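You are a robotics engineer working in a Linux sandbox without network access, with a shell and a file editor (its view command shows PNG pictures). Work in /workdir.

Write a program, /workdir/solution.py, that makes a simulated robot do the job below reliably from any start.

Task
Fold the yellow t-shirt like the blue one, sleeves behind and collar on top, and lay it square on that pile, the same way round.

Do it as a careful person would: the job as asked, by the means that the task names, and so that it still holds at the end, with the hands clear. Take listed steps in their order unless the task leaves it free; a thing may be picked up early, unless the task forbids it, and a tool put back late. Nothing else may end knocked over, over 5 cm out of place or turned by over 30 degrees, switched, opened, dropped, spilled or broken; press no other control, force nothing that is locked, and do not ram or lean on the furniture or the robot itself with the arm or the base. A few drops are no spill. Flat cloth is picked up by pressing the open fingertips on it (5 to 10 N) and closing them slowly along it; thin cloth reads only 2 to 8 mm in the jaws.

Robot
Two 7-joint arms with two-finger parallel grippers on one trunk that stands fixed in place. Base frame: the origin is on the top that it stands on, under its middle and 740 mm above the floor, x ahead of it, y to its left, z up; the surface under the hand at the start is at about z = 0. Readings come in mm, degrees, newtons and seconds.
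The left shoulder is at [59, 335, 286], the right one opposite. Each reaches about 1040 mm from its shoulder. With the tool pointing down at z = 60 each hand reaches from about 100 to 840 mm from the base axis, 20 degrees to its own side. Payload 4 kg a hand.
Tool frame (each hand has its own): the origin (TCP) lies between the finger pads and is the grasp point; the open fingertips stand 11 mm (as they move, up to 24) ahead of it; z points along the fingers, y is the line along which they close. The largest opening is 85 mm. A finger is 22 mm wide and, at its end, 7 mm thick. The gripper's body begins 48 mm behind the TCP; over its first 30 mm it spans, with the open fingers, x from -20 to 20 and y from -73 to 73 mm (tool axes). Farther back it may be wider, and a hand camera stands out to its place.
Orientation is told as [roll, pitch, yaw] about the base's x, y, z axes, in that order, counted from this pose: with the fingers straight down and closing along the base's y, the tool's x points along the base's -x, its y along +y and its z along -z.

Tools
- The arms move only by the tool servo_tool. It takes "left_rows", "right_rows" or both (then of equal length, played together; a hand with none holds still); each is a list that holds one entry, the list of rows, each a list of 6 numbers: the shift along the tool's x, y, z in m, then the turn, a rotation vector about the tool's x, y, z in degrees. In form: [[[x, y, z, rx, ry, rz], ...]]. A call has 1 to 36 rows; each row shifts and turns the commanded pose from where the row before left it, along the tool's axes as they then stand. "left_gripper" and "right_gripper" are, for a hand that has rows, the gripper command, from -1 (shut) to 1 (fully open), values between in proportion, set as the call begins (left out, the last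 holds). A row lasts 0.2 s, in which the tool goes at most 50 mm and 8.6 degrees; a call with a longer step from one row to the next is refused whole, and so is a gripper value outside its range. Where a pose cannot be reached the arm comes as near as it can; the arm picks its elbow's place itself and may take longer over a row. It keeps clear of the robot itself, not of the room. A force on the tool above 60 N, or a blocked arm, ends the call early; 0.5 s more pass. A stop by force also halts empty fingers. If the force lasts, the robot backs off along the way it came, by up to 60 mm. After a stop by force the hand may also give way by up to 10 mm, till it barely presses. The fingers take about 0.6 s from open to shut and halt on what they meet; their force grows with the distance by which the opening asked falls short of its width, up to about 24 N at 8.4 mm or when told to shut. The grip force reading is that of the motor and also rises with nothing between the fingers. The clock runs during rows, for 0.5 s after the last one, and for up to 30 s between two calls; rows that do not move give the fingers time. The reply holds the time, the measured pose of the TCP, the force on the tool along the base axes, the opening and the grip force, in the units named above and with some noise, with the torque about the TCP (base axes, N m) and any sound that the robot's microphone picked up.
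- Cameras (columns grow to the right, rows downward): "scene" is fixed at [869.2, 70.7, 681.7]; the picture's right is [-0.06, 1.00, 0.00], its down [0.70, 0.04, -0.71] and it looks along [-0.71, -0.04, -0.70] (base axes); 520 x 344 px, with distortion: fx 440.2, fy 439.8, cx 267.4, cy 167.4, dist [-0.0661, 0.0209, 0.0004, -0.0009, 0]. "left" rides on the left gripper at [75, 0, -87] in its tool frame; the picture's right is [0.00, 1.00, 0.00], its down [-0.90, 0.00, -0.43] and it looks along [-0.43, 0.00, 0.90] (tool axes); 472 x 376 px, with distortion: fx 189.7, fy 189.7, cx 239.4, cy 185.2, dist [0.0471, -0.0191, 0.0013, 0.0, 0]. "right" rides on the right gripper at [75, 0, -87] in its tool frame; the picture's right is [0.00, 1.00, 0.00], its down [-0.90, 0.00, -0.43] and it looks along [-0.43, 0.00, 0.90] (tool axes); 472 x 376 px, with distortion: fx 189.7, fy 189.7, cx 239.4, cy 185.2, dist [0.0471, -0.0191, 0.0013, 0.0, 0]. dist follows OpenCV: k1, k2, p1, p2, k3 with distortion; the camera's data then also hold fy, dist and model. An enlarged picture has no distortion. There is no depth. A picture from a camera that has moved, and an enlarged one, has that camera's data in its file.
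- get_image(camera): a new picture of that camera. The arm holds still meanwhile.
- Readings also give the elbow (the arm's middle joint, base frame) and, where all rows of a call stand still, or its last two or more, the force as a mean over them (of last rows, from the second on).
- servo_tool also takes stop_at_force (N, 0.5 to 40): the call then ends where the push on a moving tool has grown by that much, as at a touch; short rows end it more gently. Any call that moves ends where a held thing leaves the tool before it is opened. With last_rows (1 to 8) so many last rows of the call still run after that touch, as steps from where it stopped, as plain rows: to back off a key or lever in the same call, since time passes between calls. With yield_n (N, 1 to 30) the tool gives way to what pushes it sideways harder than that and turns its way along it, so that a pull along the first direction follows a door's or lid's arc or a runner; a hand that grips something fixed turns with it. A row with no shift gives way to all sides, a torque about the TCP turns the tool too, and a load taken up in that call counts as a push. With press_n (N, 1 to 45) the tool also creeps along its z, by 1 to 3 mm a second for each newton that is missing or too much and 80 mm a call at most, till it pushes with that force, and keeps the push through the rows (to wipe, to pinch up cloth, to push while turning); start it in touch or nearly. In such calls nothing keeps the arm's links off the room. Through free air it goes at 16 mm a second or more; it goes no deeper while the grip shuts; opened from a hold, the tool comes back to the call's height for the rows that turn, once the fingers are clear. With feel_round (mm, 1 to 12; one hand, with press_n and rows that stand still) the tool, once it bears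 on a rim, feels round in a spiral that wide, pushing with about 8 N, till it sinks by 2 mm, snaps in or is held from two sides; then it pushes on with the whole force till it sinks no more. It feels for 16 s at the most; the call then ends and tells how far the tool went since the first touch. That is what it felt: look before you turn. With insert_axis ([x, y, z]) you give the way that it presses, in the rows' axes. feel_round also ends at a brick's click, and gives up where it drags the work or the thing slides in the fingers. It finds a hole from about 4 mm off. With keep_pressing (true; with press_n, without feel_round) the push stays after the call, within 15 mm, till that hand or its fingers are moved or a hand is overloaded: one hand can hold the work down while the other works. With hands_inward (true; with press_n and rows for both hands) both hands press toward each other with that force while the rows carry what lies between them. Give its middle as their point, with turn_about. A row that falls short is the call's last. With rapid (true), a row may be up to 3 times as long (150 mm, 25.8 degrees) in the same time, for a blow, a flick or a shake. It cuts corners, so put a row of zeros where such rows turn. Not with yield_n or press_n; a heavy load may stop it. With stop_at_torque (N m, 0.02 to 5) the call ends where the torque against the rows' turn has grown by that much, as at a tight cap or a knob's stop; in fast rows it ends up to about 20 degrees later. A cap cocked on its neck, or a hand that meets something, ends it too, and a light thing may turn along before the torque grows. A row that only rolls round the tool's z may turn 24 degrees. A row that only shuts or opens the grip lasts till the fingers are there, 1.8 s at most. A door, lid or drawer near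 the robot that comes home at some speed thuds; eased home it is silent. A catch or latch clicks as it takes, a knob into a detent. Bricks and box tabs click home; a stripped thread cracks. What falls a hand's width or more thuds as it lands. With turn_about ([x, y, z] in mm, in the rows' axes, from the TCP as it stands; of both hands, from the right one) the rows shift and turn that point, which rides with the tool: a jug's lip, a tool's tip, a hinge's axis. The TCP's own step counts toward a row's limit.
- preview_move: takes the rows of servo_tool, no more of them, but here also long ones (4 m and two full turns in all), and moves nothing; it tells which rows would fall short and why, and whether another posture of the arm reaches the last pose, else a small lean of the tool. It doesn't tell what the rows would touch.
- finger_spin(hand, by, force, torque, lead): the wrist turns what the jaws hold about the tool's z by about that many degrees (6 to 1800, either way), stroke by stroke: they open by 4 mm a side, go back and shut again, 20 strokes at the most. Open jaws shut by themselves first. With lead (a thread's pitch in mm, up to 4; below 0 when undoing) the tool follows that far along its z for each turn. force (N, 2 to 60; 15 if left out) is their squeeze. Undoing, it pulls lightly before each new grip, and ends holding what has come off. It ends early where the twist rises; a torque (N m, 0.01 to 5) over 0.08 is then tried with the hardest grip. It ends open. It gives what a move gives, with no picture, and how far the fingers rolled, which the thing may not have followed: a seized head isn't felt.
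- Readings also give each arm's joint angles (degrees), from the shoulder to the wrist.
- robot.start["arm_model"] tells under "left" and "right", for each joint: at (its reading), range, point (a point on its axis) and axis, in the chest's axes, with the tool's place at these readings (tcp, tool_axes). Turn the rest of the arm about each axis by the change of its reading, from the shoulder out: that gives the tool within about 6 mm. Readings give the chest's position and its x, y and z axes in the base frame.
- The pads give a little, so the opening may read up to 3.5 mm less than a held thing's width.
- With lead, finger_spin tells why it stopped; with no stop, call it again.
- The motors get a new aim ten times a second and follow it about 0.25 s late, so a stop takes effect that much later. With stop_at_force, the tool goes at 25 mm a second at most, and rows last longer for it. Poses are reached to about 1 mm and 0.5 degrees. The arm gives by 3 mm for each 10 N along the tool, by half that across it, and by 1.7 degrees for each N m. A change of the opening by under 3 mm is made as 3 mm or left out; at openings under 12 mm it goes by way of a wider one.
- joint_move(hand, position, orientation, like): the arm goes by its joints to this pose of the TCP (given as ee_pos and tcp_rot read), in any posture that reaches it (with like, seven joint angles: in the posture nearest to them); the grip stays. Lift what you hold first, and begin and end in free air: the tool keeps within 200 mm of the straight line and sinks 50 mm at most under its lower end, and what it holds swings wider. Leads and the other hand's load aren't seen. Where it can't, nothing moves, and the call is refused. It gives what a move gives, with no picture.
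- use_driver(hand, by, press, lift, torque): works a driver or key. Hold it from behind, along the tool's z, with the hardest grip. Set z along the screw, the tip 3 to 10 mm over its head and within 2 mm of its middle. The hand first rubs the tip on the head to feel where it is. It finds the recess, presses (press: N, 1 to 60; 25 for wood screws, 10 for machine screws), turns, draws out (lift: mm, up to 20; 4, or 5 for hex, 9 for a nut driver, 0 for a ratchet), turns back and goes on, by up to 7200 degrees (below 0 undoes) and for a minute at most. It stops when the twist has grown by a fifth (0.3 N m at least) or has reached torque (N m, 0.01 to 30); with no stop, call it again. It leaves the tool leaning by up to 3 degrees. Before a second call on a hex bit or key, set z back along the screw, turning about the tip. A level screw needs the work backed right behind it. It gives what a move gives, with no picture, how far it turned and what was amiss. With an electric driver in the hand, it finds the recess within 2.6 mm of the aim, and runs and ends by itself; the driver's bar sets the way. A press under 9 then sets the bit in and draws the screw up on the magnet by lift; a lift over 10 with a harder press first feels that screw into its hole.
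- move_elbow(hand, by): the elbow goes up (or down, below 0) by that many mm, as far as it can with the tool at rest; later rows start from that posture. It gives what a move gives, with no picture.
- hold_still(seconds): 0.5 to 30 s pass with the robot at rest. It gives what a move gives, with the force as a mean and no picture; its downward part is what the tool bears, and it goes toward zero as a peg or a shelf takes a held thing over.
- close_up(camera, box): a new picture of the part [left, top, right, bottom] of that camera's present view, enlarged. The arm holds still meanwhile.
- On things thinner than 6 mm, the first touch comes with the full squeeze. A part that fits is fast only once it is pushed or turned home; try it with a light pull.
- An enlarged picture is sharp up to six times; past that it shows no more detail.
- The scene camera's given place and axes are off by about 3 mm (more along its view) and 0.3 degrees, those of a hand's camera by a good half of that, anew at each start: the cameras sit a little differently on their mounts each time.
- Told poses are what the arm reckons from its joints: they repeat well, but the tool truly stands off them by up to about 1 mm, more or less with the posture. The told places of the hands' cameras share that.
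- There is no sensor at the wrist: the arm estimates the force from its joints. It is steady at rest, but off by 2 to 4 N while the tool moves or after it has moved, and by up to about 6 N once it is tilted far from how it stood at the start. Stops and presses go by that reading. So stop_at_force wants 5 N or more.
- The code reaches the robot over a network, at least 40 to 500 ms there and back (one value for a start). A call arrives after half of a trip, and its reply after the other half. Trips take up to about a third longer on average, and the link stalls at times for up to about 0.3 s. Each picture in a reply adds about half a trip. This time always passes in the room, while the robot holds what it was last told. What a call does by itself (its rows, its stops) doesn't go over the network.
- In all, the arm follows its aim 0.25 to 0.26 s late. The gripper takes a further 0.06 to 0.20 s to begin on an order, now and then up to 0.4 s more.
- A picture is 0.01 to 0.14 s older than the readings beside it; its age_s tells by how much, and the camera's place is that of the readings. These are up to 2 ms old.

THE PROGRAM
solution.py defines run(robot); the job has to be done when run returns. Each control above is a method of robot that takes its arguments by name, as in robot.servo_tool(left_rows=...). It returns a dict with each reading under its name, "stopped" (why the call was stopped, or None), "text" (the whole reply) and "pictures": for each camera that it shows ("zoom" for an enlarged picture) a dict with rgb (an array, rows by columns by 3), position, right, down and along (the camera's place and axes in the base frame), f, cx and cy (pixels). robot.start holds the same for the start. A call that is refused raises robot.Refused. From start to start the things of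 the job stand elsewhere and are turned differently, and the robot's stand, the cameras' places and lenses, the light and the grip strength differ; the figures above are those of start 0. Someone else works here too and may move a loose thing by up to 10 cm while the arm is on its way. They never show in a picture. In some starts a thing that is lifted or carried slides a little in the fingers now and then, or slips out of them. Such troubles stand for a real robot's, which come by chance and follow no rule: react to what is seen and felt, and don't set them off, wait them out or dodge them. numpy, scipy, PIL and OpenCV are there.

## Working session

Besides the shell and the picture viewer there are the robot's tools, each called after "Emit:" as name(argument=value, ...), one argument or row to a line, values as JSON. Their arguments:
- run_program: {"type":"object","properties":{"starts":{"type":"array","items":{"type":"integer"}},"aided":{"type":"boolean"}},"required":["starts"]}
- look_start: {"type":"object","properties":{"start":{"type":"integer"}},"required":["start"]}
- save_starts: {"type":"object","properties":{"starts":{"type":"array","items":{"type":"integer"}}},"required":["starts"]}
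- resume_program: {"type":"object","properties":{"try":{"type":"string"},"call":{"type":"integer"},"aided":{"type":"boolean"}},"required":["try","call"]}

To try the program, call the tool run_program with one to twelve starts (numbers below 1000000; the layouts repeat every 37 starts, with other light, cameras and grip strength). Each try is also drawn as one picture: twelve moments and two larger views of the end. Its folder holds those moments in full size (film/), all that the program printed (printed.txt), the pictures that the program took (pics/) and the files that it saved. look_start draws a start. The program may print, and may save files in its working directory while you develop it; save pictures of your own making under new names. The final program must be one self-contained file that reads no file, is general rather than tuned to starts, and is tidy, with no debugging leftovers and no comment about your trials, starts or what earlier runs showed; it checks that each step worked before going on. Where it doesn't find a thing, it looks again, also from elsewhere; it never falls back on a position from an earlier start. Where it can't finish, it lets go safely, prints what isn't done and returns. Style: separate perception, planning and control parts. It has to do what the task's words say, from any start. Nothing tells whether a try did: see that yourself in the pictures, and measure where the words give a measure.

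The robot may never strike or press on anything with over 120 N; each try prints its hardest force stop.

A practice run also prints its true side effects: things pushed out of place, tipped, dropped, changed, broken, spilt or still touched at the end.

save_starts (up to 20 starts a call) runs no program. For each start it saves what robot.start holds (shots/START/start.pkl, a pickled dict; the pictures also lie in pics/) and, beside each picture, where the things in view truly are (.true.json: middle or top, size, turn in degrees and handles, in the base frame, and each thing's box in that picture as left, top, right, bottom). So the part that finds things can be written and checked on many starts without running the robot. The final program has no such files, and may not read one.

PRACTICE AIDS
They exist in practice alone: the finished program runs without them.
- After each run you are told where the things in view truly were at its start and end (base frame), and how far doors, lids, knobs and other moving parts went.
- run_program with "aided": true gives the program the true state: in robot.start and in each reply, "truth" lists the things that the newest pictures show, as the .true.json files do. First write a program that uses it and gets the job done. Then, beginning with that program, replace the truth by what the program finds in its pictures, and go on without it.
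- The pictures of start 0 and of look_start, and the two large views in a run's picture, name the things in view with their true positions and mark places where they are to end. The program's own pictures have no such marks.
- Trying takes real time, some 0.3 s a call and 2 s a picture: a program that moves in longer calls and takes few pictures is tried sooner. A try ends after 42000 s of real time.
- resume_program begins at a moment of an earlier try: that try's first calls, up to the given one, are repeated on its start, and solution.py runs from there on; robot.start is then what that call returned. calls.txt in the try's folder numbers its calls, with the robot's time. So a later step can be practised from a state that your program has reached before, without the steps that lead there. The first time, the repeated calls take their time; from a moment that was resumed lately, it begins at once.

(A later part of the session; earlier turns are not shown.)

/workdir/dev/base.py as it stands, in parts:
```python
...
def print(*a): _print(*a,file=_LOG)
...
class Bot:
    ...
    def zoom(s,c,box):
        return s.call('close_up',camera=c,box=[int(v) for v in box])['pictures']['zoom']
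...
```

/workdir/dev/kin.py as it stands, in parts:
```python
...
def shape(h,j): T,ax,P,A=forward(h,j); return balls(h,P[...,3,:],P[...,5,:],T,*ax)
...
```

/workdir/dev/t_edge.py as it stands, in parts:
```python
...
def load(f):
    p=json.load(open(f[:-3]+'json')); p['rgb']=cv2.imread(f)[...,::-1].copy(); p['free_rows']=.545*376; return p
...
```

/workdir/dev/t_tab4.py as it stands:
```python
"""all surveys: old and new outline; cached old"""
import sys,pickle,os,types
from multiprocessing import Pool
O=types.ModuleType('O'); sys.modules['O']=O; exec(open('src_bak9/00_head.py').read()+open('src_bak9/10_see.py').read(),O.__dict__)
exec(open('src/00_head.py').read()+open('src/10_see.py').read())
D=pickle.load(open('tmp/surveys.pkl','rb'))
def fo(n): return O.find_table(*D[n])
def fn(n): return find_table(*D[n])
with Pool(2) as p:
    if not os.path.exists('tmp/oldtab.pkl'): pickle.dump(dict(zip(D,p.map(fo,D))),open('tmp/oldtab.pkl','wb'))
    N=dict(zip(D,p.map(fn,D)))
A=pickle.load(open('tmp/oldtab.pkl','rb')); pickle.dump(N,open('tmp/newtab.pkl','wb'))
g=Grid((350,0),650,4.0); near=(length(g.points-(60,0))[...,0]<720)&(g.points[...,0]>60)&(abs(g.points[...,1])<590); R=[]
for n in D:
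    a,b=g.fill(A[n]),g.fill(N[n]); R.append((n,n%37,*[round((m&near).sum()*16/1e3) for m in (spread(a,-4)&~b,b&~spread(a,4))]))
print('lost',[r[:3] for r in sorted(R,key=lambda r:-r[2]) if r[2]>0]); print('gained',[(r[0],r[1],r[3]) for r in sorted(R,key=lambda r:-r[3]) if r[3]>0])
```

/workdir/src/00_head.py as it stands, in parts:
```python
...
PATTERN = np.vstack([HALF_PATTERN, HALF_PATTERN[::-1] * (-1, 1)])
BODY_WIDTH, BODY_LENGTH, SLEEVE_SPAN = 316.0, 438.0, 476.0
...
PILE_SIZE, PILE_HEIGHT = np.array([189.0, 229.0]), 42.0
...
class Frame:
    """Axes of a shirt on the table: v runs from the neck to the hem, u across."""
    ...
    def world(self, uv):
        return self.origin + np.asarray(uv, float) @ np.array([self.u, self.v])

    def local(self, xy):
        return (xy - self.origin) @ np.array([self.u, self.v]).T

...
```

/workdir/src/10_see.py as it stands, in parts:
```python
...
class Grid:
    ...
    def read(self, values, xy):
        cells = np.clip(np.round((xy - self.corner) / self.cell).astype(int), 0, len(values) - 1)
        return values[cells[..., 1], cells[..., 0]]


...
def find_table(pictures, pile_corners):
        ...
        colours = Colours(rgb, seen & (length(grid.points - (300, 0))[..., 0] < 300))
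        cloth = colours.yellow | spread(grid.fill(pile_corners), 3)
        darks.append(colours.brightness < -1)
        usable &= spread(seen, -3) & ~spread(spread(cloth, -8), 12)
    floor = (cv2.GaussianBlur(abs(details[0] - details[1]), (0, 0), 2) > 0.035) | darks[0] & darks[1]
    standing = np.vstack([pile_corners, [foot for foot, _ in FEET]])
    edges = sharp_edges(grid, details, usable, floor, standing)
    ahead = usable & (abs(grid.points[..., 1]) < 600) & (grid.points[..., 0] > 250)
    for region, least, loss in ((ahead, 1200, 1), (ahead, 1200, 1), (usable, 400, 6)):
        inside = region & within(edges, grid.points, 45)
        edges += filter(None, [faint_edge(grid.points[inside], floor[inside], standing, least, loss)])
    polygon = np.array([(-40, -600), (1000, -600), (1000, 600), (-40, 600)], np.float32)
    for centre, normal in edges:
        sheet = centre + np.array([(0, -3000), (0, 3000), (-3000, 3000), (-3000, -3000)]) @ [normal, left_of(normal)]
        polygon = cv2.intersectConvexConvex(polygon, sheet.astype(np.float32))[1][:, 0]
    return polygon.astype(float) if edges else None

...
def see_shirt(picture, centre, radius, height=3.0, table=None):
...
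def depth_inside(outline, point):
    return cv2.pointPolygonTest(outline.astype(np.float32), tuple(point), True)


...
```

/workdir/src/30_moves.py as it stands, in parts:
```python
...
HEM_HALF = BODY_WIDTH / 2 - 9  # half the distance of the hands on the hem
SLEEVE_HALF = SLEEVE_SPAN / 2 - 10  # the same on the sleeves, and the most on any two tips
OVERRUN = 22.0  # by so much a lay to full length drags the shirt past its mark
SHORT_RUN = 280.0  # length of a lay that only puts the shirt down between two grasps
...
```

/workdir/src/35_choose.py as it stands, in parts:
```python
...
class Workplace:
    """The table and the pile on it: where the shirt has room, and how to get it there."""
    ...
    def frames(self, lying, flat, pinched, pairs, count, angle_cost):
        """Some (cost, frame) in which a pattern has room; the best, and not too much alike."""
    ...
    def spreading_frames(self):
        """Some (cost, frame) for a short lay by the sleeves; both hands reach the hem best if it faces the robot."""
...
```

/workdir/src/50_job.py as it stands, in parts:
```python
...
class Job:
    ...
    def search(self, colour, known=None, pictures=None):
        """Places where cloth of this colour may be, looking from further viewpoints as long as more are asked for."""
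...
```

View /workdir/tmp/a.png

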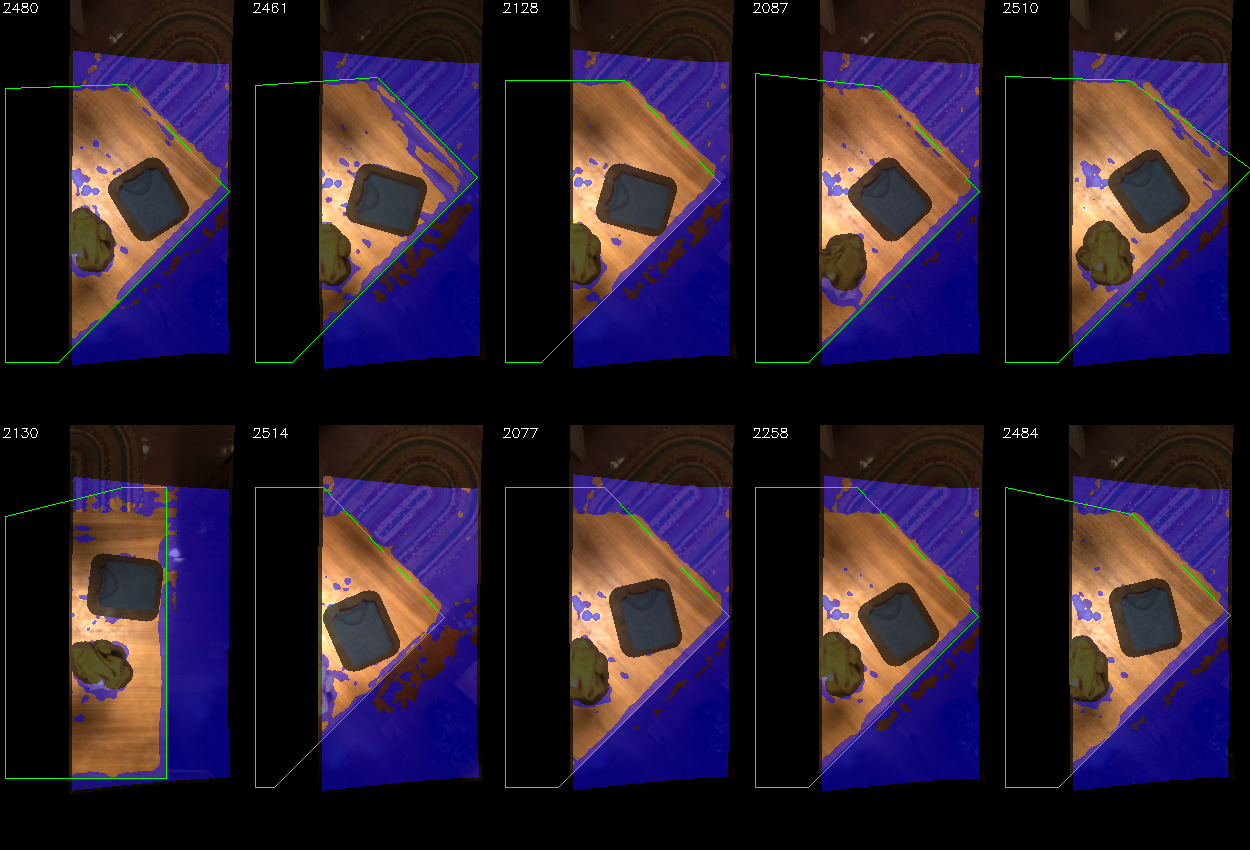

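```bash
cd /workdir && sed -i 's/(usable, 400, 6)/(usable, 300, 5)/' src/10_see.py && OMP_NUM_THREADS=1 timeout 570 python3 dev/t_tab4.py | head -1; cat src/20_arm.py src/30_moves.py
```

```text
lost [(2124, 15, 27), (2480, 1, 27), (2121, 12, 24), (2232, 12, 24), (2461, 19, 23), (2198, 15, 22), (2128, 19, 20), (2087, 15, 19), (2190, 7, 19), (2077, 5, 18), (2222, 2, 17), (2510, 31, 17), (2484, 5, 16), (2225, 5, 15), (2239, 19, 15), (2505, 26, 14), (2202, 19, 13), (2241, 21, 11), (2508, 29, 10), (2125, 16, 9), (2236, 16, 6), (2259, 2, 6), (2258, 1, 5), (2171, 25, 4), (2481, 2, 3), (2486, 7, 3), (2154, 8, 2), (2271, 14, 2)]


# ================================================================ planning: what the arms can do
# A pose is (x, y, z of the fingertips, heading of the hand's camera, lean toward x, lean toward y).

SHOULDER = {"left": np.array([59.0, 335.0, 286.0]), "right": np.array([59.0, -335.0, 286.0])}
UPPER_ARM, FOREARM, HAND, FINGER = 421.0, 314.0, 310.0, 24.0
JOINT_LOW = np.array([-175, -126, -175, 2, -175, -117, -175.0])
JOINT_HIGH = np.array([175, 126, 175, 145, 175, 117, 175.0])
JOINT_MARGIN = np.array([30, 20, 30, 7, 30, 14, 25.0])
JOINT_SIGN = {"left": np.array([-1, 1, 1, 1, 1, 1, 1.0]), "right": np.array([1, 1, -1, 1, -1, 1, -1.0])}
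ELBOW_SWIVELS = np.array([-65, -32, 0, 32, 65.0])
SIDE_LEANS = (-18, 0, 18)
PARK = {"left": np.array([380, 520, 300, 0, 0, 0.0]), "right": np.array([380, -520, 300, 0, 0, 0.0])}
# An arm is a chain of balls from the shoulder to the fingers; the slack covers the model's error.
BALL_RADIUS = np.array([52, 50, 50, 50, 46, 46, 46, 46, 46, 46, 42, 34, 22, 22, 16.0])
BALL_SLACK = np.array([8, 15, 22, 30, 25, 20, 12, 6, 5, 4, 3, 3, 3, 3, 3.0])
TRUNK_FOOT = 85.0  # radius round the trunk that the arms keep the fingers out of, close to the table
FEASIBLE = 9.0  # highest cost of a plan that is carried out
UP = np.array([0, 0, 1.0])


def tool_axes(pose):
    """The tool's x, y and z axes in a pose."""
    lean = np.radians(pose[..., 4:6])
    angle, toward, heading = length(lean), unit(lean), direction(pose[..., 3])
    share = dot(heading, toward)
    z = np.concatenate([toward * np.sin(angle), -np.cos(angle)], -1)
    x = np.concatenate([heading + toward * share * (np.cos(angle) - 1), share * np.sin(angle)], -1)
    return x, cross(z, x), z


def azimuth(hand, pose):
    return bearing(pose[..., :2] - SHOULDER[hand][:2])


def elbow_and_wrist(hand, pose, swivel=0.0):
    """Their places in a pose, with the elbow swung so far round from its highest place."""
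    wrist = pose[..., :3] - tool_axes(pose)[2] * (HAND + FINGER)
    out = unit(wrist - SHOULDER[hand])
    span = np.clip(length(wrist - SHOULDER[hand]), 120, UPPER_ARM + FOREARM - 1)
    up = unit(UP - out * out[..., 2:])
    up = up * np.cos(np.radians(swivel)) + cross(out, up) * np.sin(np.radians(swivel))
    ahead = (UPPER_ARM ** 2 - FOREARM ** 2 + span ** 2) / (2 * span)
    return SHOULDER[hand] + out * ahead + up * np.sqrt(np.maximum(UPPER_ARM ** 2 - ahead ** 2, 0)), wrist


def strain(hand, pose):
    """How far a pose lies outside the arm's easy range of stretch and wrist bend."""
    elbow, wrist = elbow_and_wrist(hand, pose)
    span = length(wrist - SHOULDER[hand])[..., 0]
    bend = np.degrees(np.arccos(np.clip(dot(unit(wrist - elbow), tool_axes(pose)[2])[..., 0], -1, 1)))
    return (np.maximum(span - 712, 0) + np.maximum(280 - span, 0) + 3 * np.maximum(bend - 102, 0)
            + 5 * np.maximum(length(pose[..., 4:6])[..., 0] - 62, 0))


def lean_into_reach(hand, poses, level):
    """The poses with the least lean added that brings them in reach, and a cost for each.

    Poses marked level only lean about the line of closing, so that both fingers meet the table,
    and the fingertips' lower corner then takes the place of their middle.
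    """
    outward, heading = unit(poses[:, :2] - SHOULDER[hand][:2]), direction(poses[:, 3])
    toward = np.where(level[:, None], heading * np.where(dot(heading, outward) < 0, -1, 1), outward)
    leans = np.arange(-40, 61, 2.0)
    options = np.repeat(poses[:, None], len(leans), 1)
    options[..., 4:6] += toward[:, None] * leans[:, None]
    strains = strain(hand, options)
    rows, best = np.arange(len(poses)), np.argmin(strains + 0.1 * abs(leans), -1)
    poses = options[rows, best]
    lean = length(poses[:, 4:])
    poses[level, :3] += np.hstack([unit(poses[:, 4:]) * np.minimum(lean / 2, 7), 10 * np.sin(np.radians(lean))])[level]
    return poses, 0.3 * strains[rows, best] + np.where(level, lean[:, 0] / 20, leans[best] / 32) ** 2


def dodge(poses):
    """The poses, with those well above the table moved out of the way of the arms' columns."""
    poses = poses.copy()
    for shoulder in SHOULDER.values():
        offset = poses[..., :2] - shoulder[:2]
        poses[..., :2] += unit(offset) * np.maximum(np.clip(poses[..., 2:3] * 1.6, 0, 132) - length(offset), 0)
    return poses


def joints_for(hand, pose, swivel=0.0):
    """The seven joint angles that give a pose."""

    def turn(a, b, axis):
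        return np.degrees(np.arctan2(dot(cross(a, b), axis), dot(a, b)))

    elbow, wrist = elbow_and_wrist(hand, pose, swivel)
    _, y, z = tool_axes(pose)
    upper, fore = unit(elbow - SHOULDER[hand]), unit(wrist - elbow)
    axis4, axis2, axis6 = unit(cross(upper, fore)), unit(cross(UP, upper)), unit(cross(fore, z))
    axis2 = axis2 * np.where(dot(axis2, axis4) < 0, -1, 1)
    axis6 = axis6 * np.where(dot(axis6, axis4) < -0.3, -1, 1)
    return np.concatenate([turn(np.array([0, 1.0, 0]), axis2, UP), turn(UP, upper, axis2), turn(axis2, axis4, upper),
                           turn(upper, fore, axis4), turn(axis4, axis6, fore), turn(fore, z, axis6),
                           turn(axis6, -y, z)], -1)


def forward(hand, joints):
    """Fingertip point, tool axes, and a point and the axis of each joint."""
    cos, sin = np.cos(np.radians(joints))[..., None], np.sin(np.radians(joints))[..., None]
    x, y, z = (np.zeros(joints.shape[:-1] + (3,)) + axis for axis in np.eye(3))
    point, points, axes = x * 0 + SHOULDER[hand], [], []
    for i in range(7):
        point = point + z * {3: UPPER_ARM, 5: FOREARM}.get(i, 0)
        points.append(point)
        axes.append(y if i % 2 else z)
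        c, s = cos[..., i, :], sin[..., i, :]
        if i % 2:
            z, x = z * c + x * s, x * c - z * s
        else:
            x, y = x * c + y * s, y * c - x * s
    return point + z * (HAND + FINGER), (-x, -y, z), np.stack(points, -2), np.stack(axes, -2)


def follow(hand, joints, poses):
    """The joint angles along the poses when the arm follows them with the least joint motion."""
    course = []
    for pose in np.moveaxis(poses, -2, 0):
        goal = tool_axes(pose)
        for _ in range(2):
            tip, tool, points, axes = forward(hand, joints)
            error = np.concatenate([(pose[..., :3] - tip) / 1000, sum(map(cross, tool, goal)) / 2], -1)
            effect = np.concatenate([cross(axes, (tip[..., None, :] - points) / 1000), axes], -1)
            damped = np.swapaxes(effect, -1, -2) @ effect + 1e-4 * np.eye(6)
            joints = joints + np.degrees(effect @ np.linalg.solve(damped, error[..., None]))[..., 0]
        course.append(joints)
    return np.stack(course, -2)


def balls(hand, joints):
    """Middles of the balls that stand for the upper arm, the forearm, the hand, its camera and its fingers."""
    tip, (x, y, z), points, _ = forward(hand, joints)
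    shoulder, elbow, wrist = SHOULDER[hand], points[..., 3, :], points[..., 5, :]
    quarters = (0.25, 0.5, 0.75, 1)
    return np.stack([shoulder + (elbow - shoulder) * q for q in quarters]
                    + [elbow + (wrist - elbow) * q for q in quarters]
                    + [wrist + z * 80, wrist + z * 150, wrist + z * 215, tip - z * 125 + x * 75,
                       tip - z * 75 + y * 40, tip - z * 75 - y * 40, tip - z * 20], -2)


def crowding(gap, wanted):
    """A cost that begins where a gap is smaller than wanted, and rises steeply once it is closed."""
    return 4 * np.maximum(1 - gap / wanted, 0) ** 2 + 0.3 * np.maximum(-gap, 0)


def room_cost(arm):
    """How close an arm comes to the trunk, the arms' feet and the table."""
    trunk = np.where(arm[..., 2] < 65, TRUNK_FOOT, 25)
    cost = crowding(length(arm[..., :2])[..., 0] - BALL_RADIUS - trunk, BALL_SLACK + 15).max(-1)
    for shoulder in SHOULDER.values():
        offset = arm[..., 8:, :] - shoulder
        offset[..., 2] = np.maximum(offset[..., 2] - 20, 0)
        cost = cost + crowding(length(offset)[..., 0] - BALL_RADIUS[8:] - 66, 20).max(-1)
    return cost + crowding(arm[..., :14, 2] - BALL_RADIUS[:14] * 0.8, np.repeat([120, 8], 7)).max(-1)


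def pair_cost(arm, other):
    """How close two arms come to each other."""
    gap = length(arm[..., :, None, :] - other[..., None, :, :])[..., 0] - BALL_RADIUS[:, None] - BALL_RADIUS
    return crowding(gap, BALL_SLACK[:, None] + BALL_SLACK + 8).max((-1, -2))


def joint_cost(joints):
    return crowding(np.minimum(joints - JOINT_LOW, JOINT_HIGH - joints), JOINT_MARGIN).max(-1)


@dataclass
class Plan:
    """Poses for each hand that takes part, and the joint angles to begin with."""
    cost: float
    poses: dict
    joints: dict

    @property
    def rating(self):
        """The cost as it counts in a sum over several moves."""
        return self.cost ** 2 / 4 if self.cost <= FEASIBLE else 60 + self.cost

    def part(self, first, last=None):
        return {hand: poses[first:last] for hand, poses in self.poses.items()}


def postures(hand, track, level, steps, start=None):
    """The ways for one arm to follow a track: poses, first joint angles, balls and costs at each step.

    With start, the present pose and joint angles, the arm goes on from there.
    """
    swivels = np.zeros(1) if start else ELBOW_SWIVELS
    poses, costs = [], []
    for side_lean in SIDE_LEANS:
        leaning = dodge(track)
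        leaning[:, 4:] += direction(track[:, 3]) * side_lean
        leaning, cost = lean_into_reach(hand, leaning, level)
        for flip in (180 * round((start[0][3] - track[0, 3]) / 180),) if start else (0, 180):
            turned = leaning + (0, 0, 0, flip, 0, 0)
            if start:
                turned[0] = start[0]
            else:
                twist = turned[:, 3] - np.unwrap(azimuth(hand, turned), period=360)
                turned[:, 3] -= 360 * np.round((twist.max() + twist.min()) / 720)
            poses += [turned] * len(swivels)
            costs += list((cost.max() + cost.mean()) / 2 + (swivels / 90) ** 2 + (side_lean / 40) ** 2)
    poses = np.array(poses)
    before = np.minimum(steps.astype(int), len(track) - 2)
    share = (steps - before)[:, None]
    first = np.tile(start[1], (len(poses), 1)) if start else joints_for(
        hand, poses[:, 0], np.resize(swivels, len(poses))[:, None])
    course = follow(hand, first, dodge(poses[:, before] * (1 - share) + poses[:, before + 1] * share))
    arm = balls(hand, course)
    jumps = abs(np.diff(course, axis=1, prepend=course[:, :1])).max(-1)
    cost = (room_cost(arm) + joint_cost(course) + 0.5 * crowding(abs(course[..., 5]), 15)
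            + 0.1 * np.maximum(jumps - 25, 0) + np.array(costs)[:, None])
    return poses, course[:, 0], arm, np.nan_to_num(cost, nan=1e6)


def plan_tracks(tracks, level, starts=None):
    """The best hands and postures for one or two tracks of poses.

    With starts, a dict by hand in the order of the tracks, the arms go on from where they are.
    """
    strides = np.diff(tracks, axis=1)
    counts = np.maximum(length(strides[..., :3]) / 80, length(strides[..., 3:]) / 18).max(0)[:, 0].astype(int) + 1
    steps = np.concatenate([[0]] + [i + np.arange(1, n + 1) / n for i, n in enumerate(counts)])
    orders = [tuple(starts)] if starts else [HANDS, HANDS[::-1]] if len(tracks) == 2 else [("left",), ("right",)]

    def crossing(hands):
        return sum(length(track[:, :2] - SHOULDER[hand][:2]).mean() for hand, track in zip(hands, tracks))

    best = Plan(np.inf, {}, {})
    for hands in sorted(orders, key=crossing):
        if len(hands) == 2 and crossing(hands) > min(map(crossing, orders)) + 0.8 * distance(*tracks[:, 0, :2]):
            continue
        ways = [postures(hand, track, level, steps, starts and starts[hand]) for hand, track in zip(hands, tracks)]
        alone = ways[0][3] if len(hands) == 1 else ways[0][3][:, None] + ways[1][3]
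        ranking = np.argsort(alone.max(-1), axis=None)[:360]
        for batch in np.array_split(ranking, len(ranking) // 20 + 1):
            picks = np.unravel_index(batch, alone.shape[:-1])
            cost = alone[picks]
            if cost[0].max() > best.cost:
                break
            if len(hands) == 2:
                cost = cost + pair_cost(ways[0][2][picks[0]], ways[1][2][picks[1]])
            i = np.nanargmin(cost.max(-1))
            if cost[i].max() < best.cost:
                best = Plan(float(cost[i].max()), {h: way[0][pick[i]] for h, way, pick in zip(hands, ways, picks)},
                            {h: way[1][pick[i]] for h, way, pick in zip(hands, ways, picks)})
    return best


def viewpoints(target, away):
    """Hands and poses, the best first, that see the target point from above and from so far away."""
    found = []
    for hand in HANDS:
        outward = unit(target[:2] - SHOULDER[hand][:2])
        twist, lean, side = (a.ravel() for a in np.meshgrid((-90, -45, 0, 45, 90), np.arange(-30, 46, 3), (-12, 0, 12)))
        poses = np.zeros((len(lean), 6))
        poses[:, 3] = bearing(outward) + twist
        poses[:, 4:] = outward * lean[:, None] + left_of(outward) * side[:, None]
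        x, _, z = tool_axes(poses)
        sight = unit(z - 0.1 * x)
        poses[:, :3] = target - sight * away - x * 75 + z * (87 + FINGER)
        joints = joints_for(hand, poses)
        arm = balls(hand, joints)
        other = HANDS[hand == "left"]
        cost = (np.degrees(np.arccos(-sight[:, 2])) / 6 + abs(twist) / 90 + 0.3 * strain(hand, poses) + room_cost(arm)
                + joint_cost(joints) + pair_cost(arm, balls(other, joints_for(other, PARK[other]))))
        best = np.nanargmin(cost)
        found.append((cost[best] + distance(target[:2], SHOULDER[hand][:2]) / 150, hand, poses[best]))
    return [(hand, pose) for _, hand, pose in by_cost(found)]


# ================================================================ planning: moves with the cloth

HOVER = 170.0  # height above a pinch from which the hands come down
HEM_HALF = BODY_WIDTH / 2 - 9  # half the distance of the hands on the hem
SLEEVE_HALF = SLEEVE_SPAN / 2 - 10  # the same on the sleeves, and the most on any two tips
OVERRUN = 22.0  # by so much a lay to full length drags the shirt past its mark
SHORT_RUN = 280.0  # length of a lay that only puts the shirt down between two grasps
THINNEST = 0.9  # opening that tells of cloth between the shut fingers
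PINCH, STRETCH, RELEASE = 2, -10, -6  # places in a move's plan: the pinch, the taut cloth, the beginning of letting go


@dataclass
class Move:
    """Pinch the cloth at the first poses of the tracks, carry it along them and let go at the last."""
    tracks: np.ndarray  # hand, step, pose
    stride: float = 45.0  # longest step in one row
    opening: float = 34.0  # of the fingers before the pinch
    thickness: float = THINNEST  # that the pinched cloth has at least
    sweep: np.ndarray = None  # stroke of the opening fingers that wipes the cloth off them
    opens_out: bool = False  # it is worth finishing even with one hand
    stretches: bool = False  # the hands pull the cloth taut before they put it down
    stiffness: tuple = ()  # at the last steps: how far the cloth stands off for each degree that a hand leans

    def plan(self, starts=None):
        """Adds two poses that come down, unless the hands already hold the cloth, and six that let go and leave."""
        tracks = []
        for track in self.tracks:
            end = track[-1]
            if self.sweep is None:
                leave = [end - np.r_[tool_axes(end)[2] * back, 0, 0, 0] for back in (1, 3, 6, 25, 55)]
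            else:
                leave = [end + np.r_[self.sweep * share, rise, 0, 0, 0]
                         for share, rise in ((0, -1), (0.05, -2), (0.4, -3), (1, -3), (1.1, 25))]
            above = np.r_[leave[-1][:2], end[2] + HOVER, end[3], end[4:] / 2]
            approach = [] if starts else [track[0] + (0, 0, rise, 0, 0, 0) for rise in (HOVER, 30)]
            tracks.append([*approach, *track, *leave, above])
        level = np.zeros(len(tracks[0]), bool)
        level[1:PINCH + 1] = not starts
        level[RELEASE - 1:-1] = self.sweep is not None
        plan = plan_tracks(np.array(tracks), level, starts)
        if self.stiffness and plan.poses:
            self.allow_for_lean(plan)
        return plan

    def allow_for_lean(self, plan):
        """Shift the last poses so that the cloth, rather than the fingertips, comes to the planned place."""
        pinches = np.array([poses[PINCH, :2] for poses in plan.poses.values()])
        aside = (pinches - self.tracks[:, 0, :2]).mean(0) @ direction(self.tracks[0, 0, 3])
        for poses in plan.poses.values():
            laying = poses[RELEASE - len(self.stiffness):RELEASE]
            closing = left_of(direction(laying[:, 3]))
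            shifts = (1.3 * aside * direction(self.tracks[0, -1, 3])
                      - closing * dot(closing, laying[:, 4:]) * np.array(self.stiffness)[:, None])
            laying[:, :2] += shifts
            poses[RELEASE:, :2] += shifts[-1]


def grip(centre, angle, half, height, lean=0.0):
    """Two hands side by side, or one for half = 0, closing along the angle and leaning back against it."""
    along, across = direction(angle), left_of(direction(angle))
    splay = 0.25 * max(110 - half, 0)
    return [[*(centre + across * side * half), height, angle + 90, *(-along * lean - across * side * splay)]
            for side in ((1, -1) if half else (0,))]


def tracks_of(grips):
    return np.swapaxes(np.array(grips, float), 0, 1)


def turns_to(angle, start, period=360):
    """The ways to count an angle that the hands can turn to from the start."""
    options = angle + period * (np.round((start - angle) / period) + np.arange(-1, 2))
    return options[abs(options - start) <= 0.58 * period + 15]


def swing_over(start, start_angle, end, end_angle, half, height, lean=0.0):
    """Grips that carry hanging cloth from one place to another, turning it where the arms have most room."""
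    turn = end_angle - start_angle
    pull = min(abs(turn) / 120 + 0.2, 0.8)
    via = (start + end) / 2 * (1 - pull) + np.array([390.0, 0]) * pull
    return [grip((1 - t) ** 2 * start + 2 * t * (1 - t) * (2 * via - (start + end) / 2) + t * t * end,
                 start_angle + turn * t, half, height, lean * t) for t in (0.25, 0.5, 0.75, 1)]


def swing_round(start, start_angle, end, end_angle, height, lean=0.0):
    """Grips of a single hand that carries hanging cloth in an arc round the column of the nearer arm."""
    column = min((shoulder[:2] for shoulder in SHOULDER.values()), key=lambda at: length([start, end] - at).sum())
    radii, bearings = length([start, end] - column)[:, 0], bearing([start, end] - column)
    bulge = 4 * max(300 - radii.mean(), 0)
    return [grip(column + direction(bearings @ (1 - t, t)) * (radii @ (1 - t, t) + bulge * t * (1 - t)),
                 start_angle + (end_angle - start_angle) * t, 0, height, lean * t) for t in np.arange(1, 7) / 6]


def drape(frame, angle, half, hang, run):
    """Grips that lay cloth hanging so far down over a run from the frame's origin along its v."""
    steps = ((-7, hang + 17), (18, 0.1 * hang + 0.9 * run - 28), (0.59 * run, 0.49 * run), (run, 8))
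    return [grip(frame.world((0, v)), angle, half, height) for v, height in steps]


def pull_out(point, height, inward, frame):
    """Lift the shirt by one point and put it down in the frame."""
    angle = bearing(inward)
    lifted = point + inward * 60
    grips = [grip(point, angle, 0, height), grip(point, angle, 0, height + 110), grip(lifted, angle, 0, 350),
             *swing_round(lifted, angle, frame.origin, angle, BODY_LENGTH + 17)[:-1],
             *drape(frame, angle, 0, BODY_LENGTH, BODY_LENGTH + 15)]
    return Move(tracks_of(grips), stride=55, opens_out=True)


def short_lay(frame, angle, half):
    """Put down the shirt that hangs stretched between the hands."""
    return drape(frame, angle, half, SHORT_RUN + 15, SHORT_RUN)


def spread_out(tips, frame, end_angle):
    """Lift the shirt by two tips, stretch it on the way to the first pose of a short lay, and put it down."""
    centre, angle, half = tips.mean(0), bearing(tips[0] - tips[1]) - 90, distance(*tips) / 2
    slack = min(half, SLEEVE_HALF - 40)
    grips = [grip(centre, angle, half, 0), grip(centre, angle, slack, 110), grip(centre, angle, max(slack, 125), 300),
             *swing_over(centre, angle, frame.world((0, -7)), end_angle, max(slack, 140), 380),
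             *short_lay(frame, end_angle, SLEEVE_HALF)]
    return Move(tracks_of(grips), stride=55, opens_out=True, stretches=True)


def hem_lay(corners, inward, frame, end_angle, roll):
    """Lift the shirt by its hem corners and lay it out in the frame.

    Hanging sleeves droop toward the face that was underneath as they left the table, and are caught under the shirt
    if it is laid on that face. So the hem is first carried low for the length of roll, till the chest is uppermost:
    inward if the shirt lies face down, outward (below 0) if it lies face up.
    """
    centre, angle = corners.mean(0), bearing(inward)
    half, frame = distance(*corners) / 2 - 6, frame.moved(0, -OVERRUN)
    lift = (((60, 230), (roll, 230), (roll + 10, 400)) if roll > 0 else
            ((roll / 3, 200), (roll, 270), (roll, 400)) if roll else ((110, 330),))
    lifted = centre + inward * lift[-1][0]
    grips = [grip(centre + inward * 4, angle, half, 0), grip(centre + inward * 38, angle, min(half, HEM_HALF), 100),
             *(grip(centre + inward * ahead, angle, HEM_HALF, height) for ahead, height in lift),
             *swing_over(lifted, angle, frame.world((0, -7)), end_angle, HEM_HALF, BODY_LENGTH + 27)[:-1],
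             *drape(frame, end_angle, HEM_HALF, BODY_LENGTH, BODY_LENGTH)]
    return Move(tracks_of(grips), stride=55, sweep=frame.v * 30, opens_out=True)


def side_fold(frame, side, sleeve=(222, 110), corner=(148, 427)):
    """Fold one side over on to the back, by its sleeve and its hem corner, given as (distance from the middle, v)."""
    outward = frame.u * side
    tracks = []
    for u, v in (sleeve, corner):
        radius = u - crease(v) - 10.5
        turns = np.radians([0, 25, 50, 75, 100, 125, 145, 165, 180])
        tracks.append([[*frame.world((side * (u - radius * (1 - np.cos(turn))), v)),
                        0.85 * radius * np.sin(turn) + 16 * turn / np.pi, bearing(outward) + 90,
                        *(outward * 30 * (turn / np.pi) ** 1.5)] for turn in turns])
    return Move(np.array(tracks))


def half_fold(frame, middle_u=0.0, half=CREASE_U[1] - 10, hem=BODY_LENGTH + 5, step=0.0):
    """Fold the hem up to the collar; where its layers end a step apart, the fingers take so much more."""
    start, end = hem - 6 - step / 2, 2 * (FOLDED_LENGTH + 13) - hem + 22 + step
    radius = (start - end) / 2
    return Move(tracks_of([
        grip(frame.world((middle_u * (1 - turn / np.pi), start - radius * (1 - np.cos(turn)))), frame.angle + 180, half,
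             0.7 * radius * np.sin(turn) + 24 * turn / np.pi, 30 * (turn / np.pi) ** 1.5)
        for turn in np.radians(np.arange(0, 181, 20))]), stride=48, opening=34 + step)


def carry(frame, fold, bite, thickness, pile, half, hang_lean, end_lean):
    """Lift the folded shirt so far in from its fold, and lay it face up on the pile, collar first.

    The fingers have to take all layers; else the side folds open while the shirt hangs.
    """
    angle, held = frame.angle + 180, fold - bite
    end_angle, collar_end = nearest_turn(pile.angle, angle), pile.moved(0, 1 - fold / 2)
    grips = [grip(frame.world((0, held - back)), angle, half, height)
             for back, height in ((0, 1), (13, 60), (78, 180), (138, 270))]
    way = frame.world((0, held - 138)), angle, collar_end.world((0, -11)), end_angle
    grips += swing_over(*way, half, PILE_HEIGHT + 250, hang_lean) if half else swing_round(*way, PILE_HEIGHT + 250)
    steps = ((-11, 190 - bite), (22, 177 - bite), (102, 127 - bite), (held - 45, 60), (held - 16, 16))
    leans = hang_lean + (end_lean - hang_lean) * np.array([0, 0.1, 0.4, 0.8, 1])
    grips += [grip(collar_end.world((0, v)), end_angle, half, PILE_HEIGHT + height, lean)
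              for (v, height), lean in zip(steps, leans)]
    return Move(tracks_of(grips), stride=40, opening=2 * bite + 10, thickness=thickness,
                stiffness=(0.57, 0.57, 0.55, 0.45, 0.28, 0.15))
```

```bash
cd /workdir && cat > dev/t_frames.py <<'EOF'
"""best folding frames for all stored surveys; overhang against the layout's consensus table"""
import sys,pickle,glob,time
from multiprocessing import Pool
exec(''.join(open(f).read() for f in sorted(glob.glob('src/*.py'))))
N=pickle.load(open('tmp/newtab.pkl','rb')); P=pickle.load(open('tmp/piles.pkl','rb'))
def f(n):
    x,y,yaw=P[n%37]; w=Workplace(N[n],Frame(np.array([x,y]),yaw-90))
    return [(c,fr.origin,fr.angle) for c,fr in w.folding_frames[:6]]
with Pool(2) as p: F=dict(zip(N,p.map(f,N,1)))
pickle.dump(F,open('tmp/frames.pkl','wb'))
for L in range(37):
    ns=[n for n in N if n%37==L]; out=[]
    for n in ns:
        c,o,a=F[n][0]; pts=Frame(o,a).world(PATTERN)
        out.append('%.0f(%.0f)'%(c,min(depth_inside(N[m],q) for m in ns for q in pts)))
    print('L%d'%L,*out,end=' | ')
EOF
OMP_NUM_THREADS=1 timeout 575 python3 dev/t_frames.py
```

```text
L0 1(96) 1(96) 1(96) 1(96) 1(96) | L1 11(-11) 11(-11) 11(-11) 11(-11) | L2 15(-25) 11(-14) 13(-9) 11(-14) | L3 3(30) 3(30) 3(30) 3(30) | L4 57(-5) 57(-5) 60(24) 60(24) | L5 10(-8) 10(-8) 10(-8) | L6 3(26) 3(26) 3(26) | L7 8(18) 9(30) 8(18) 8(18) 9(30) | L8 4(29) 4(29) 4(29) | L9 1(29) 1(29) 1(29) | L10 2(58) 1(38) 2(58) | L11 11(1) 11(1) 13(1) 11(1) | L12 3(118) 3(118) 3(118) 3(118) | L13 2(8) 3(5) 3(5) 2(8) 4(5) | L14 6(53) 6(62) 5(46) 5(46) | L15 11(-11) 11(-11) 11(-11) 11(-11) 11(-11) | L16 3(74) 3(74) 3(74) | L17 1(36) 1(36) 1(36) 1(36) | L18 2(36) 3(30) 2(36) | L19 17(17) 17(17) 17(17) 17(17) 17(17) 17(17) 18(17) 17(17) | L20 2(52) 2(52) 2(52) |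 L21 4(23) 4(23) 3(27) | L22 11(-19) 11(-10) 14(-7) 11(-10) | L23 2(26) 2(26) 2(26) | L24 3(26) 3(26) 3(26) | L25 3(47) 3(35) 3(26) 3(35) | L26 2(29) 2(29) | L27 2(29) 2(29) | L28 11(-6) 11(-6) 11(-6) | L29 2(19) 3(16) | L30 1(30) 1(30) | L31 8(-8) 8(-8) 8(-8) | L32 2(37) 2(37) 2(37) 2(37) 2(37) | L33 2(30) 2(30) 2(30) | L34 14(-7) 14(-7) 10(-10) 10(-10) | L35 30(30) 30(30) 30(30) 30(30) | L36 3(30) | 
```

```bash
cd /workdir && d=$(ls -d runs/045_start2514*); cat $d/printed.txt | cut -c1-200 | head -30; wc -l $d/calls.txt; head -3 $d/calls.txt | cut -c1-250; grep -h "broken off" runs/04[2-5]_*/printed.txt | cut -c1-120 | sort | uniq -c
```

```text
A move was broken off: fell short
A move was broken off: stopped in row 11 (right hand): the force on the tool passed its limit at 60 N (the readings are from after the stop); the commanded pose is now the measured one
A move was broken off: fell short
A move was broken off: fell short
A move was broken off: stopped in row 12 (right hand): the force on the tool passed its limit at 89 N (the readings are from after the stop); the commanded pose is now the measured one
A move was broken off: stopped in row 12 (left hand): the force on the tool passed its limit at 69 N (the readings are from after the stop); the commanded pose is now the measured one
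Not done: the yellow shirt is not folded and square on the pile, because the shirt would not lie flat
476 runs/045_start2514/calls.txt
1 10.0 s joint_move
2 16.2 s joint_move
3 16.4 s get_image
      4 A move was broken off: fell short
      1 A move was broken off: stopped in row 11 (right hand): the force on the tool passed its limit at 60 N (the readings are 
      1 A move was broken off: stopped in row 12 (left hand): the force on the tool passed its limit at 69 N (the readings are f
      1 A move was broken off: stopped in row 12 (right hand): the force on the tool passed its limit at 89 N (the readings are 
      1 A move was broken off: the cloth left the fingers
```

```bash
cd /workdir && cat dev/zooms.py dev/t_replay.py; d=$(ls -d runs/045_start2514*); python3 dev/zooms.py $d 0 24 8 155
```

```text
"""zooms.py RUNDIR FIRST LAST COLS CELL: the enlarged pictures from above, fixed frame"""
import sys,re,glob,json
exec(open('src/00_head.py').read()+open('src/10_see.py').read())
d=sys.argv[1]; lo,hi,cols=map(int,sys.argv[2:5]); cell=float(sys.argv[5]); T=[]
fs=sorted(glob.glob(d+'/pics/*zoom.png'),key=lambda f:int(f.split('/')[-1].split('_')[0])); ts=[l.split()[1] for l in open(d+'/calls.txt') if 'close_up' in l]
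print(len(fs),len(ts))
for i,f in list(enumerate(fs))[lo:hi]:
    p=json.load(open(f[:-3]+'json')); p['rgb']=cv2.imread(f)[...,::-1].copy()
    h,w=p['rgb'].shape[:2]; ray=np.array(p['along'])+np.array(p['right'])*(w/2-p['cx'])/p['f']+np.array(p['down'])*(h/2-p['cy'])/p['f']; c=np.array(p['position'])-ray*p['position'][2]/ray[2]
    g=Grid(c[:2],330,cell); rgb,seen=g.sample(p,3); im=np.ascontiguousarray((np.clip(rgb*(230/np.percentile(rgb[seen],98)),0,255)*seen[...,None]).astype('u1')[::-1,:,::-1])
    cv2.putText(im,'%d t%s'%(i,ts[i].split('.')[0]),(2,12),0,.4,(255,255,255)); T.append(im)
while len(T)%cols: T.append(T[0]*0)
cv2.imwrite('tmp/a.png',np.vstack([np.hstack(T[i:i+cols]) for i in range(0,len(T),cols)]))
"""t_replay.py RUNDIR FIRST LAST: what the program sees and chooses at these enlarged pictures"""
import sys,re,glob,json,pickle
exec(''.join(open('src/'+f).read() for f in('00_head.py','10_see.py','20_arm.py','30_moves.py','35_choose.py')))
d=sys.argv[1]; lo,hi=map(int,sys.argv[2:4]); key=lambda f:int(f.split('/')[-1].split('_')[0])
def load(f):
    p=json.load(open(f[:-3]+'json')); p['rgb']=cv2.imread(f)[...,::-1].copy(); return p
def centre(p):
    h,w=p['rgb'].shape[:2]; ray=np.array(p['along'])+np.array(p['right'])*(w/2-p['cx'])/p['f']+np.array(p['down'])*(h/2-p['cy'])/p['f']; return (np.array(p['position'])-ray*p['position'][2]/ray[2])[:2]
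fs=sorted(glob.glob(d+'/pics/*zoom.png'),key=key)
x,y,yaw=pickle.load(open('tmp/piles.pkl','rb'))[int(re.search(r'start(\d+)',d)[1])%37]; pile=see_pile(load(fs[0]),np.array([x,y]),210)
sv=[dict(load(f),free_rows=.545*376) for f in sorted(glob.glob(d+'/pics/*left.png')+glob.glob(d+'/pics/*right.png'),key=key) if key(f)>0][:2]
table=find_table(sv,pile.world(PILE_CORNERS)); W=Workplace(table,pile); F=lambda f:'(%.0f,%.0f,%.0f)'%(*f.origin,f.angle)
print(table.round().tolist(),F(pile),[('%.1f'%c,F(f)) for c,f in W.folding_frames[:4]],[('%.1f'%c,F(f)) for c,f in W.spreading_frames()[:4]])
T=[]
for i in range(lo,hi):
    p=load(fs[i]); s=see_shirt(p,centre(p),325,3,table)
    if not s: continue
    fr,flaw=min((fit_pattern(s.outline,(),f) for c,f in W.folding_frames[:6]),key=lambda e:e[1]); hem=find_hem(s.outline)
    msg='%d area %d whole %d print %d flaw %.2f %s hem %s'%(i,area(s.outline),s.whole,s.print_area,flaw,F(fr),hem and (hem[0].round().tolist(),round(float(W.pinch_cost(hem[0]+hem[1]*4)),1)))
    if flaw<1.2: msg+=' folds %s'%[round(c.plan.cost,1) if c.plan else None for c in [W.choose_side_fold(s.outline,fr,k) for k in(-1,1)]+[W.choose_half_fold(fr)]]
    print(msg,flush=True)
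    g=Grid((300,0),400,2.7); rgb,seen=g.sample(p,3); im=np.ascontiguousarray((np.clip(rgb*(230/np.percentile(rgb[seen],98)),0,255)*seen[...,None]).astype('u1')[...,::-1]); c=lambda q:np.round((np.asarray(q)-g.corner)/g.cell).astype(int)
    cv2.polylines(im,[c(s.outline)],True,(0,255,0),1); cv2.polylines(im,[c(table)],True,(255,255,255),1)
    if flaw<2: cv2.polylines(im,[c(fr.world(PATTERN))],True,(255,0,0),1)
    im=np.ascontiguousarray(im[::-1]); cv2.putText(im,str(i),(2,12),0,.45,(255,255,255)); T.append(im)
while len(T)%5: T.append(T[0]*0)
cv2.imwrite('tmp/a.png',np.vstack([np.hstack(T[i:i+5]) for i in range(0,len(T),5)]))
32 32
```

View /workdir/tmp/a.png

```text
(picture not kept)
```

```bash
cd /workdir && d=$(ls -d runs/045_start2514*); python3 dev/zooms.py $d 0 24 8 4.2
```

```text
32 32
```

View /workdir/tmp/a.png

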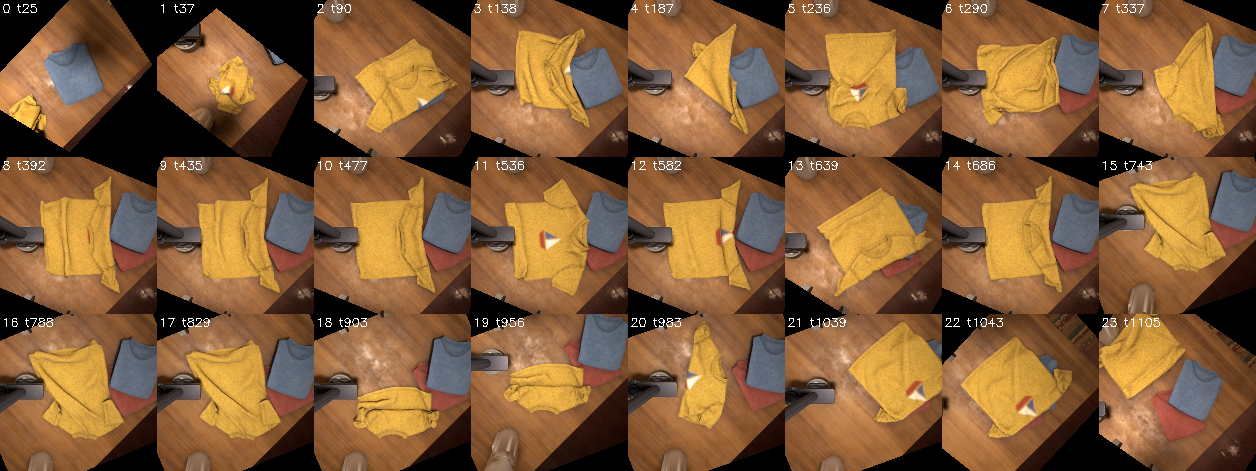

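```bash
cd /workdir && grep -c "passed its limit" runs/03[3-9]_*/printed.txt runs/03[3-9]_*/log.txt runs/04*/printed.txt runs/04*/log.txt 2>/dev/null | grep -v ":0"; cat > dev/t_stray.py <<'EOF'
"""how much blue shows outside the pile's place, at each enlarged picture"""
import sys,re,glob,json,pickle
from multiprocessing import Pool
exec(open('src/00_head.py').read()+open('src/10_see.py').read())
key=lambda f:int(f.split('/')[-1].split('_')[0]); P=pickle.load(open('tmp/piles.pkl','rb')); N=pickle.load(open('tmp/newtab.pkl','rb'))
def load(f):
    p=json.load(open(f[:-3]+'json')); p['rgb']=cv2.imread(f)[...,::-1].copy(); return p
def centre(p):
    h,w=p['rgb'].shape[:2]; ray=np.array(p['along'])+np.array(p['right'])*(w/2-p['cx'])/p['f']+np.array(p['down'])*(h/2-p['cy'])/p['f']; return (np.array(p['position'])-ray*p['position'][2]/ray[2])[:2]
def f(d):
    n=int(re.search(r'start(\d+)',d)[1]); x,y,yaw=P[n%37]; pile=Frame(np.array([x,y]),yaw-90); out=[]
    for g in sorted(glob.glob(d+'/pics/*zoom.png'),key=key)[1:14]:
        p=load(g); s=see_shirt(p,centre(p),325,3,N.get(n))
        if s: out.append(int(((abs(pile.local(s.blue))-PILE_SIZE/2).max(-1)>30).sum()) if len(s.blue) else 0)
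    return n,out
with Pool(2) as p:
    for n,o in p.map(f,sorted(glob.glob('runs/04[345]_start*')),1):
        if max(o)>0: print(n,o)
EOF
OMP_NUM_THREADS=1 timeout 570 python3 dev/t_stray.py
```

```text
runs/045_start2514/printed.txt:3
2481 [0, 616, 0, 0, 0, 481, 0, 0, 0, 0, 0, 0]
2483 [0, 0, 5, 1234, 1206, 0, 970, 0, 292, 0, 0, 0, 904]
2490 [0, 783, 790, 0, 534, 0, 0, 0, 0, 0, 0, 0, 0]
2491 [0, 146, 339, 12, 0, 0, 0, 0, 0]
2492 [0, 772, 3, 0, 24, 97, 0, 0, 0, 0, 0]
2493 [0, 0, 2, 0, 0, 0, 0, 0]
2495 [0, 190, 0, 84, 0, 0, 0, 0, 0]
2498 [0, 186, 0, 0, 0, 0, 0, 0]
2500 [0, 0, 0, 412, 0, 0, 0, 0, 0, 0]
2501 [0, 555, 106, 21, 0, 0, 0, 0, 0]
2505 [0, 2, 0, 752, 0, 0, 0, 0, 0]
2507 [0, 133, 60, 0, 0, 1147, 0, 0, 0, 0, 0, 0]
2510 [0, 0, 620, 1406, 0, 897, 303, 0, 0, 0, 918, 0, 0]
2511 [0, 452, 0, 0, 0, 0, 0, 0]
2512 [0, 593, 137, 0, 0, 0, 0, 0]
2513 [0, 963, 48, 73, 0, 0, 0, 0]
2514 [0, 0, 935, 0, 1140, 1135, 43, 1138, 1134, 1089, 1037, 1087, 1499]
```

```bash
cd /workdir && cat > dev/t_line.py <<'EOF'
"""gap between the pile and the taut edge at the end of a lay, for the best frames of each layout"""
import sys,pickle,glob,time
from multiprocessing import Pool
exec(''.join(open(f).read() for f in sorted(glob.glob('src/*.py'))))
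N=pickle.load(open('tmp/newtab.pkl','rb')); P=pickle.load(open('tmp/piles.pkl','rb'))
def f(L):
    n=max(m for m in N if m%37==L); x,y,yaw=P[L]; w=Workplace(N[n],Frame(np.array([x,y]),yaw-90))
    def gap(fr,half,v):
        pts=fr.world(np.stack(np.meshgrid(np.linspace(-half,half,25),(v-30,v)),-1).reshape(-1,2)); return (abs(w.pile.local(pts))-PILE_SIZE/2).max(-1).min()
    return L,[(c,gap(fr,SLEEVE_HALF,SHORT_RUN)) for c,fr in w.spreading_frames()[:7]],[(c,gap(fr,HEM_HALF,BODY_LENGTH-OVERRUN+30)) for c,fr in w.folding_frames[:4]]
with Pool(2) as p:
    for L,a,b in p.map(f,map(int,sys.argv[1:]) if sys.argv[1:] else range(37),1):
        if min(g for c,g in a+b)<15: print('L%d'%L,*['%.0f/%.0f'%e for e in a],'|',*['%.0f/%.0f'%e for e in b])
EOF
OMP_NUM_THREADS=1 timeout 575 python3 dev/t_line.py
```

```text
L1 0/1 0/22 0/19 0/22 0/21 0/234 0/28 | 11/145 15/126 16/38 18/73
L10 0/70 0/200 0/67 0/83 0/132 0/118 0/6 | 2/71 2/56 2/40 2/53
L12 0/94 0/19 0/8 0/86 0/64 0/100 0/86 | 3/121 5/85 5/62 6/124
L13 0/142 0/-1 0/49 0/114 0/26 0/76 0/80 | 4/126 4/128 5/68 6/106
L15 0/25 0/7 0/23 0/25 0/21 0/28 0/62 | 11/88 18/73 19/71 20/33
L19 0/16 0/27 1/60 1/46 1/109 1/7 1/6 | 17/72 19/52 20/39 23/94
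L31 0/9 0/23 0/53 0/23 0/19 0/20 0/11 | 8/159 13/44 15/36 15/365
L32 0/2 0/13 0/42 0/8 0/14 0/160 0/53 | 2/95 2/110 2/161 3/109
L35 12/-31 13/-34 13/-46 14/-35 15/-18 15/-56 16/-69 | 30/78 31/71 37/51 40/25
```

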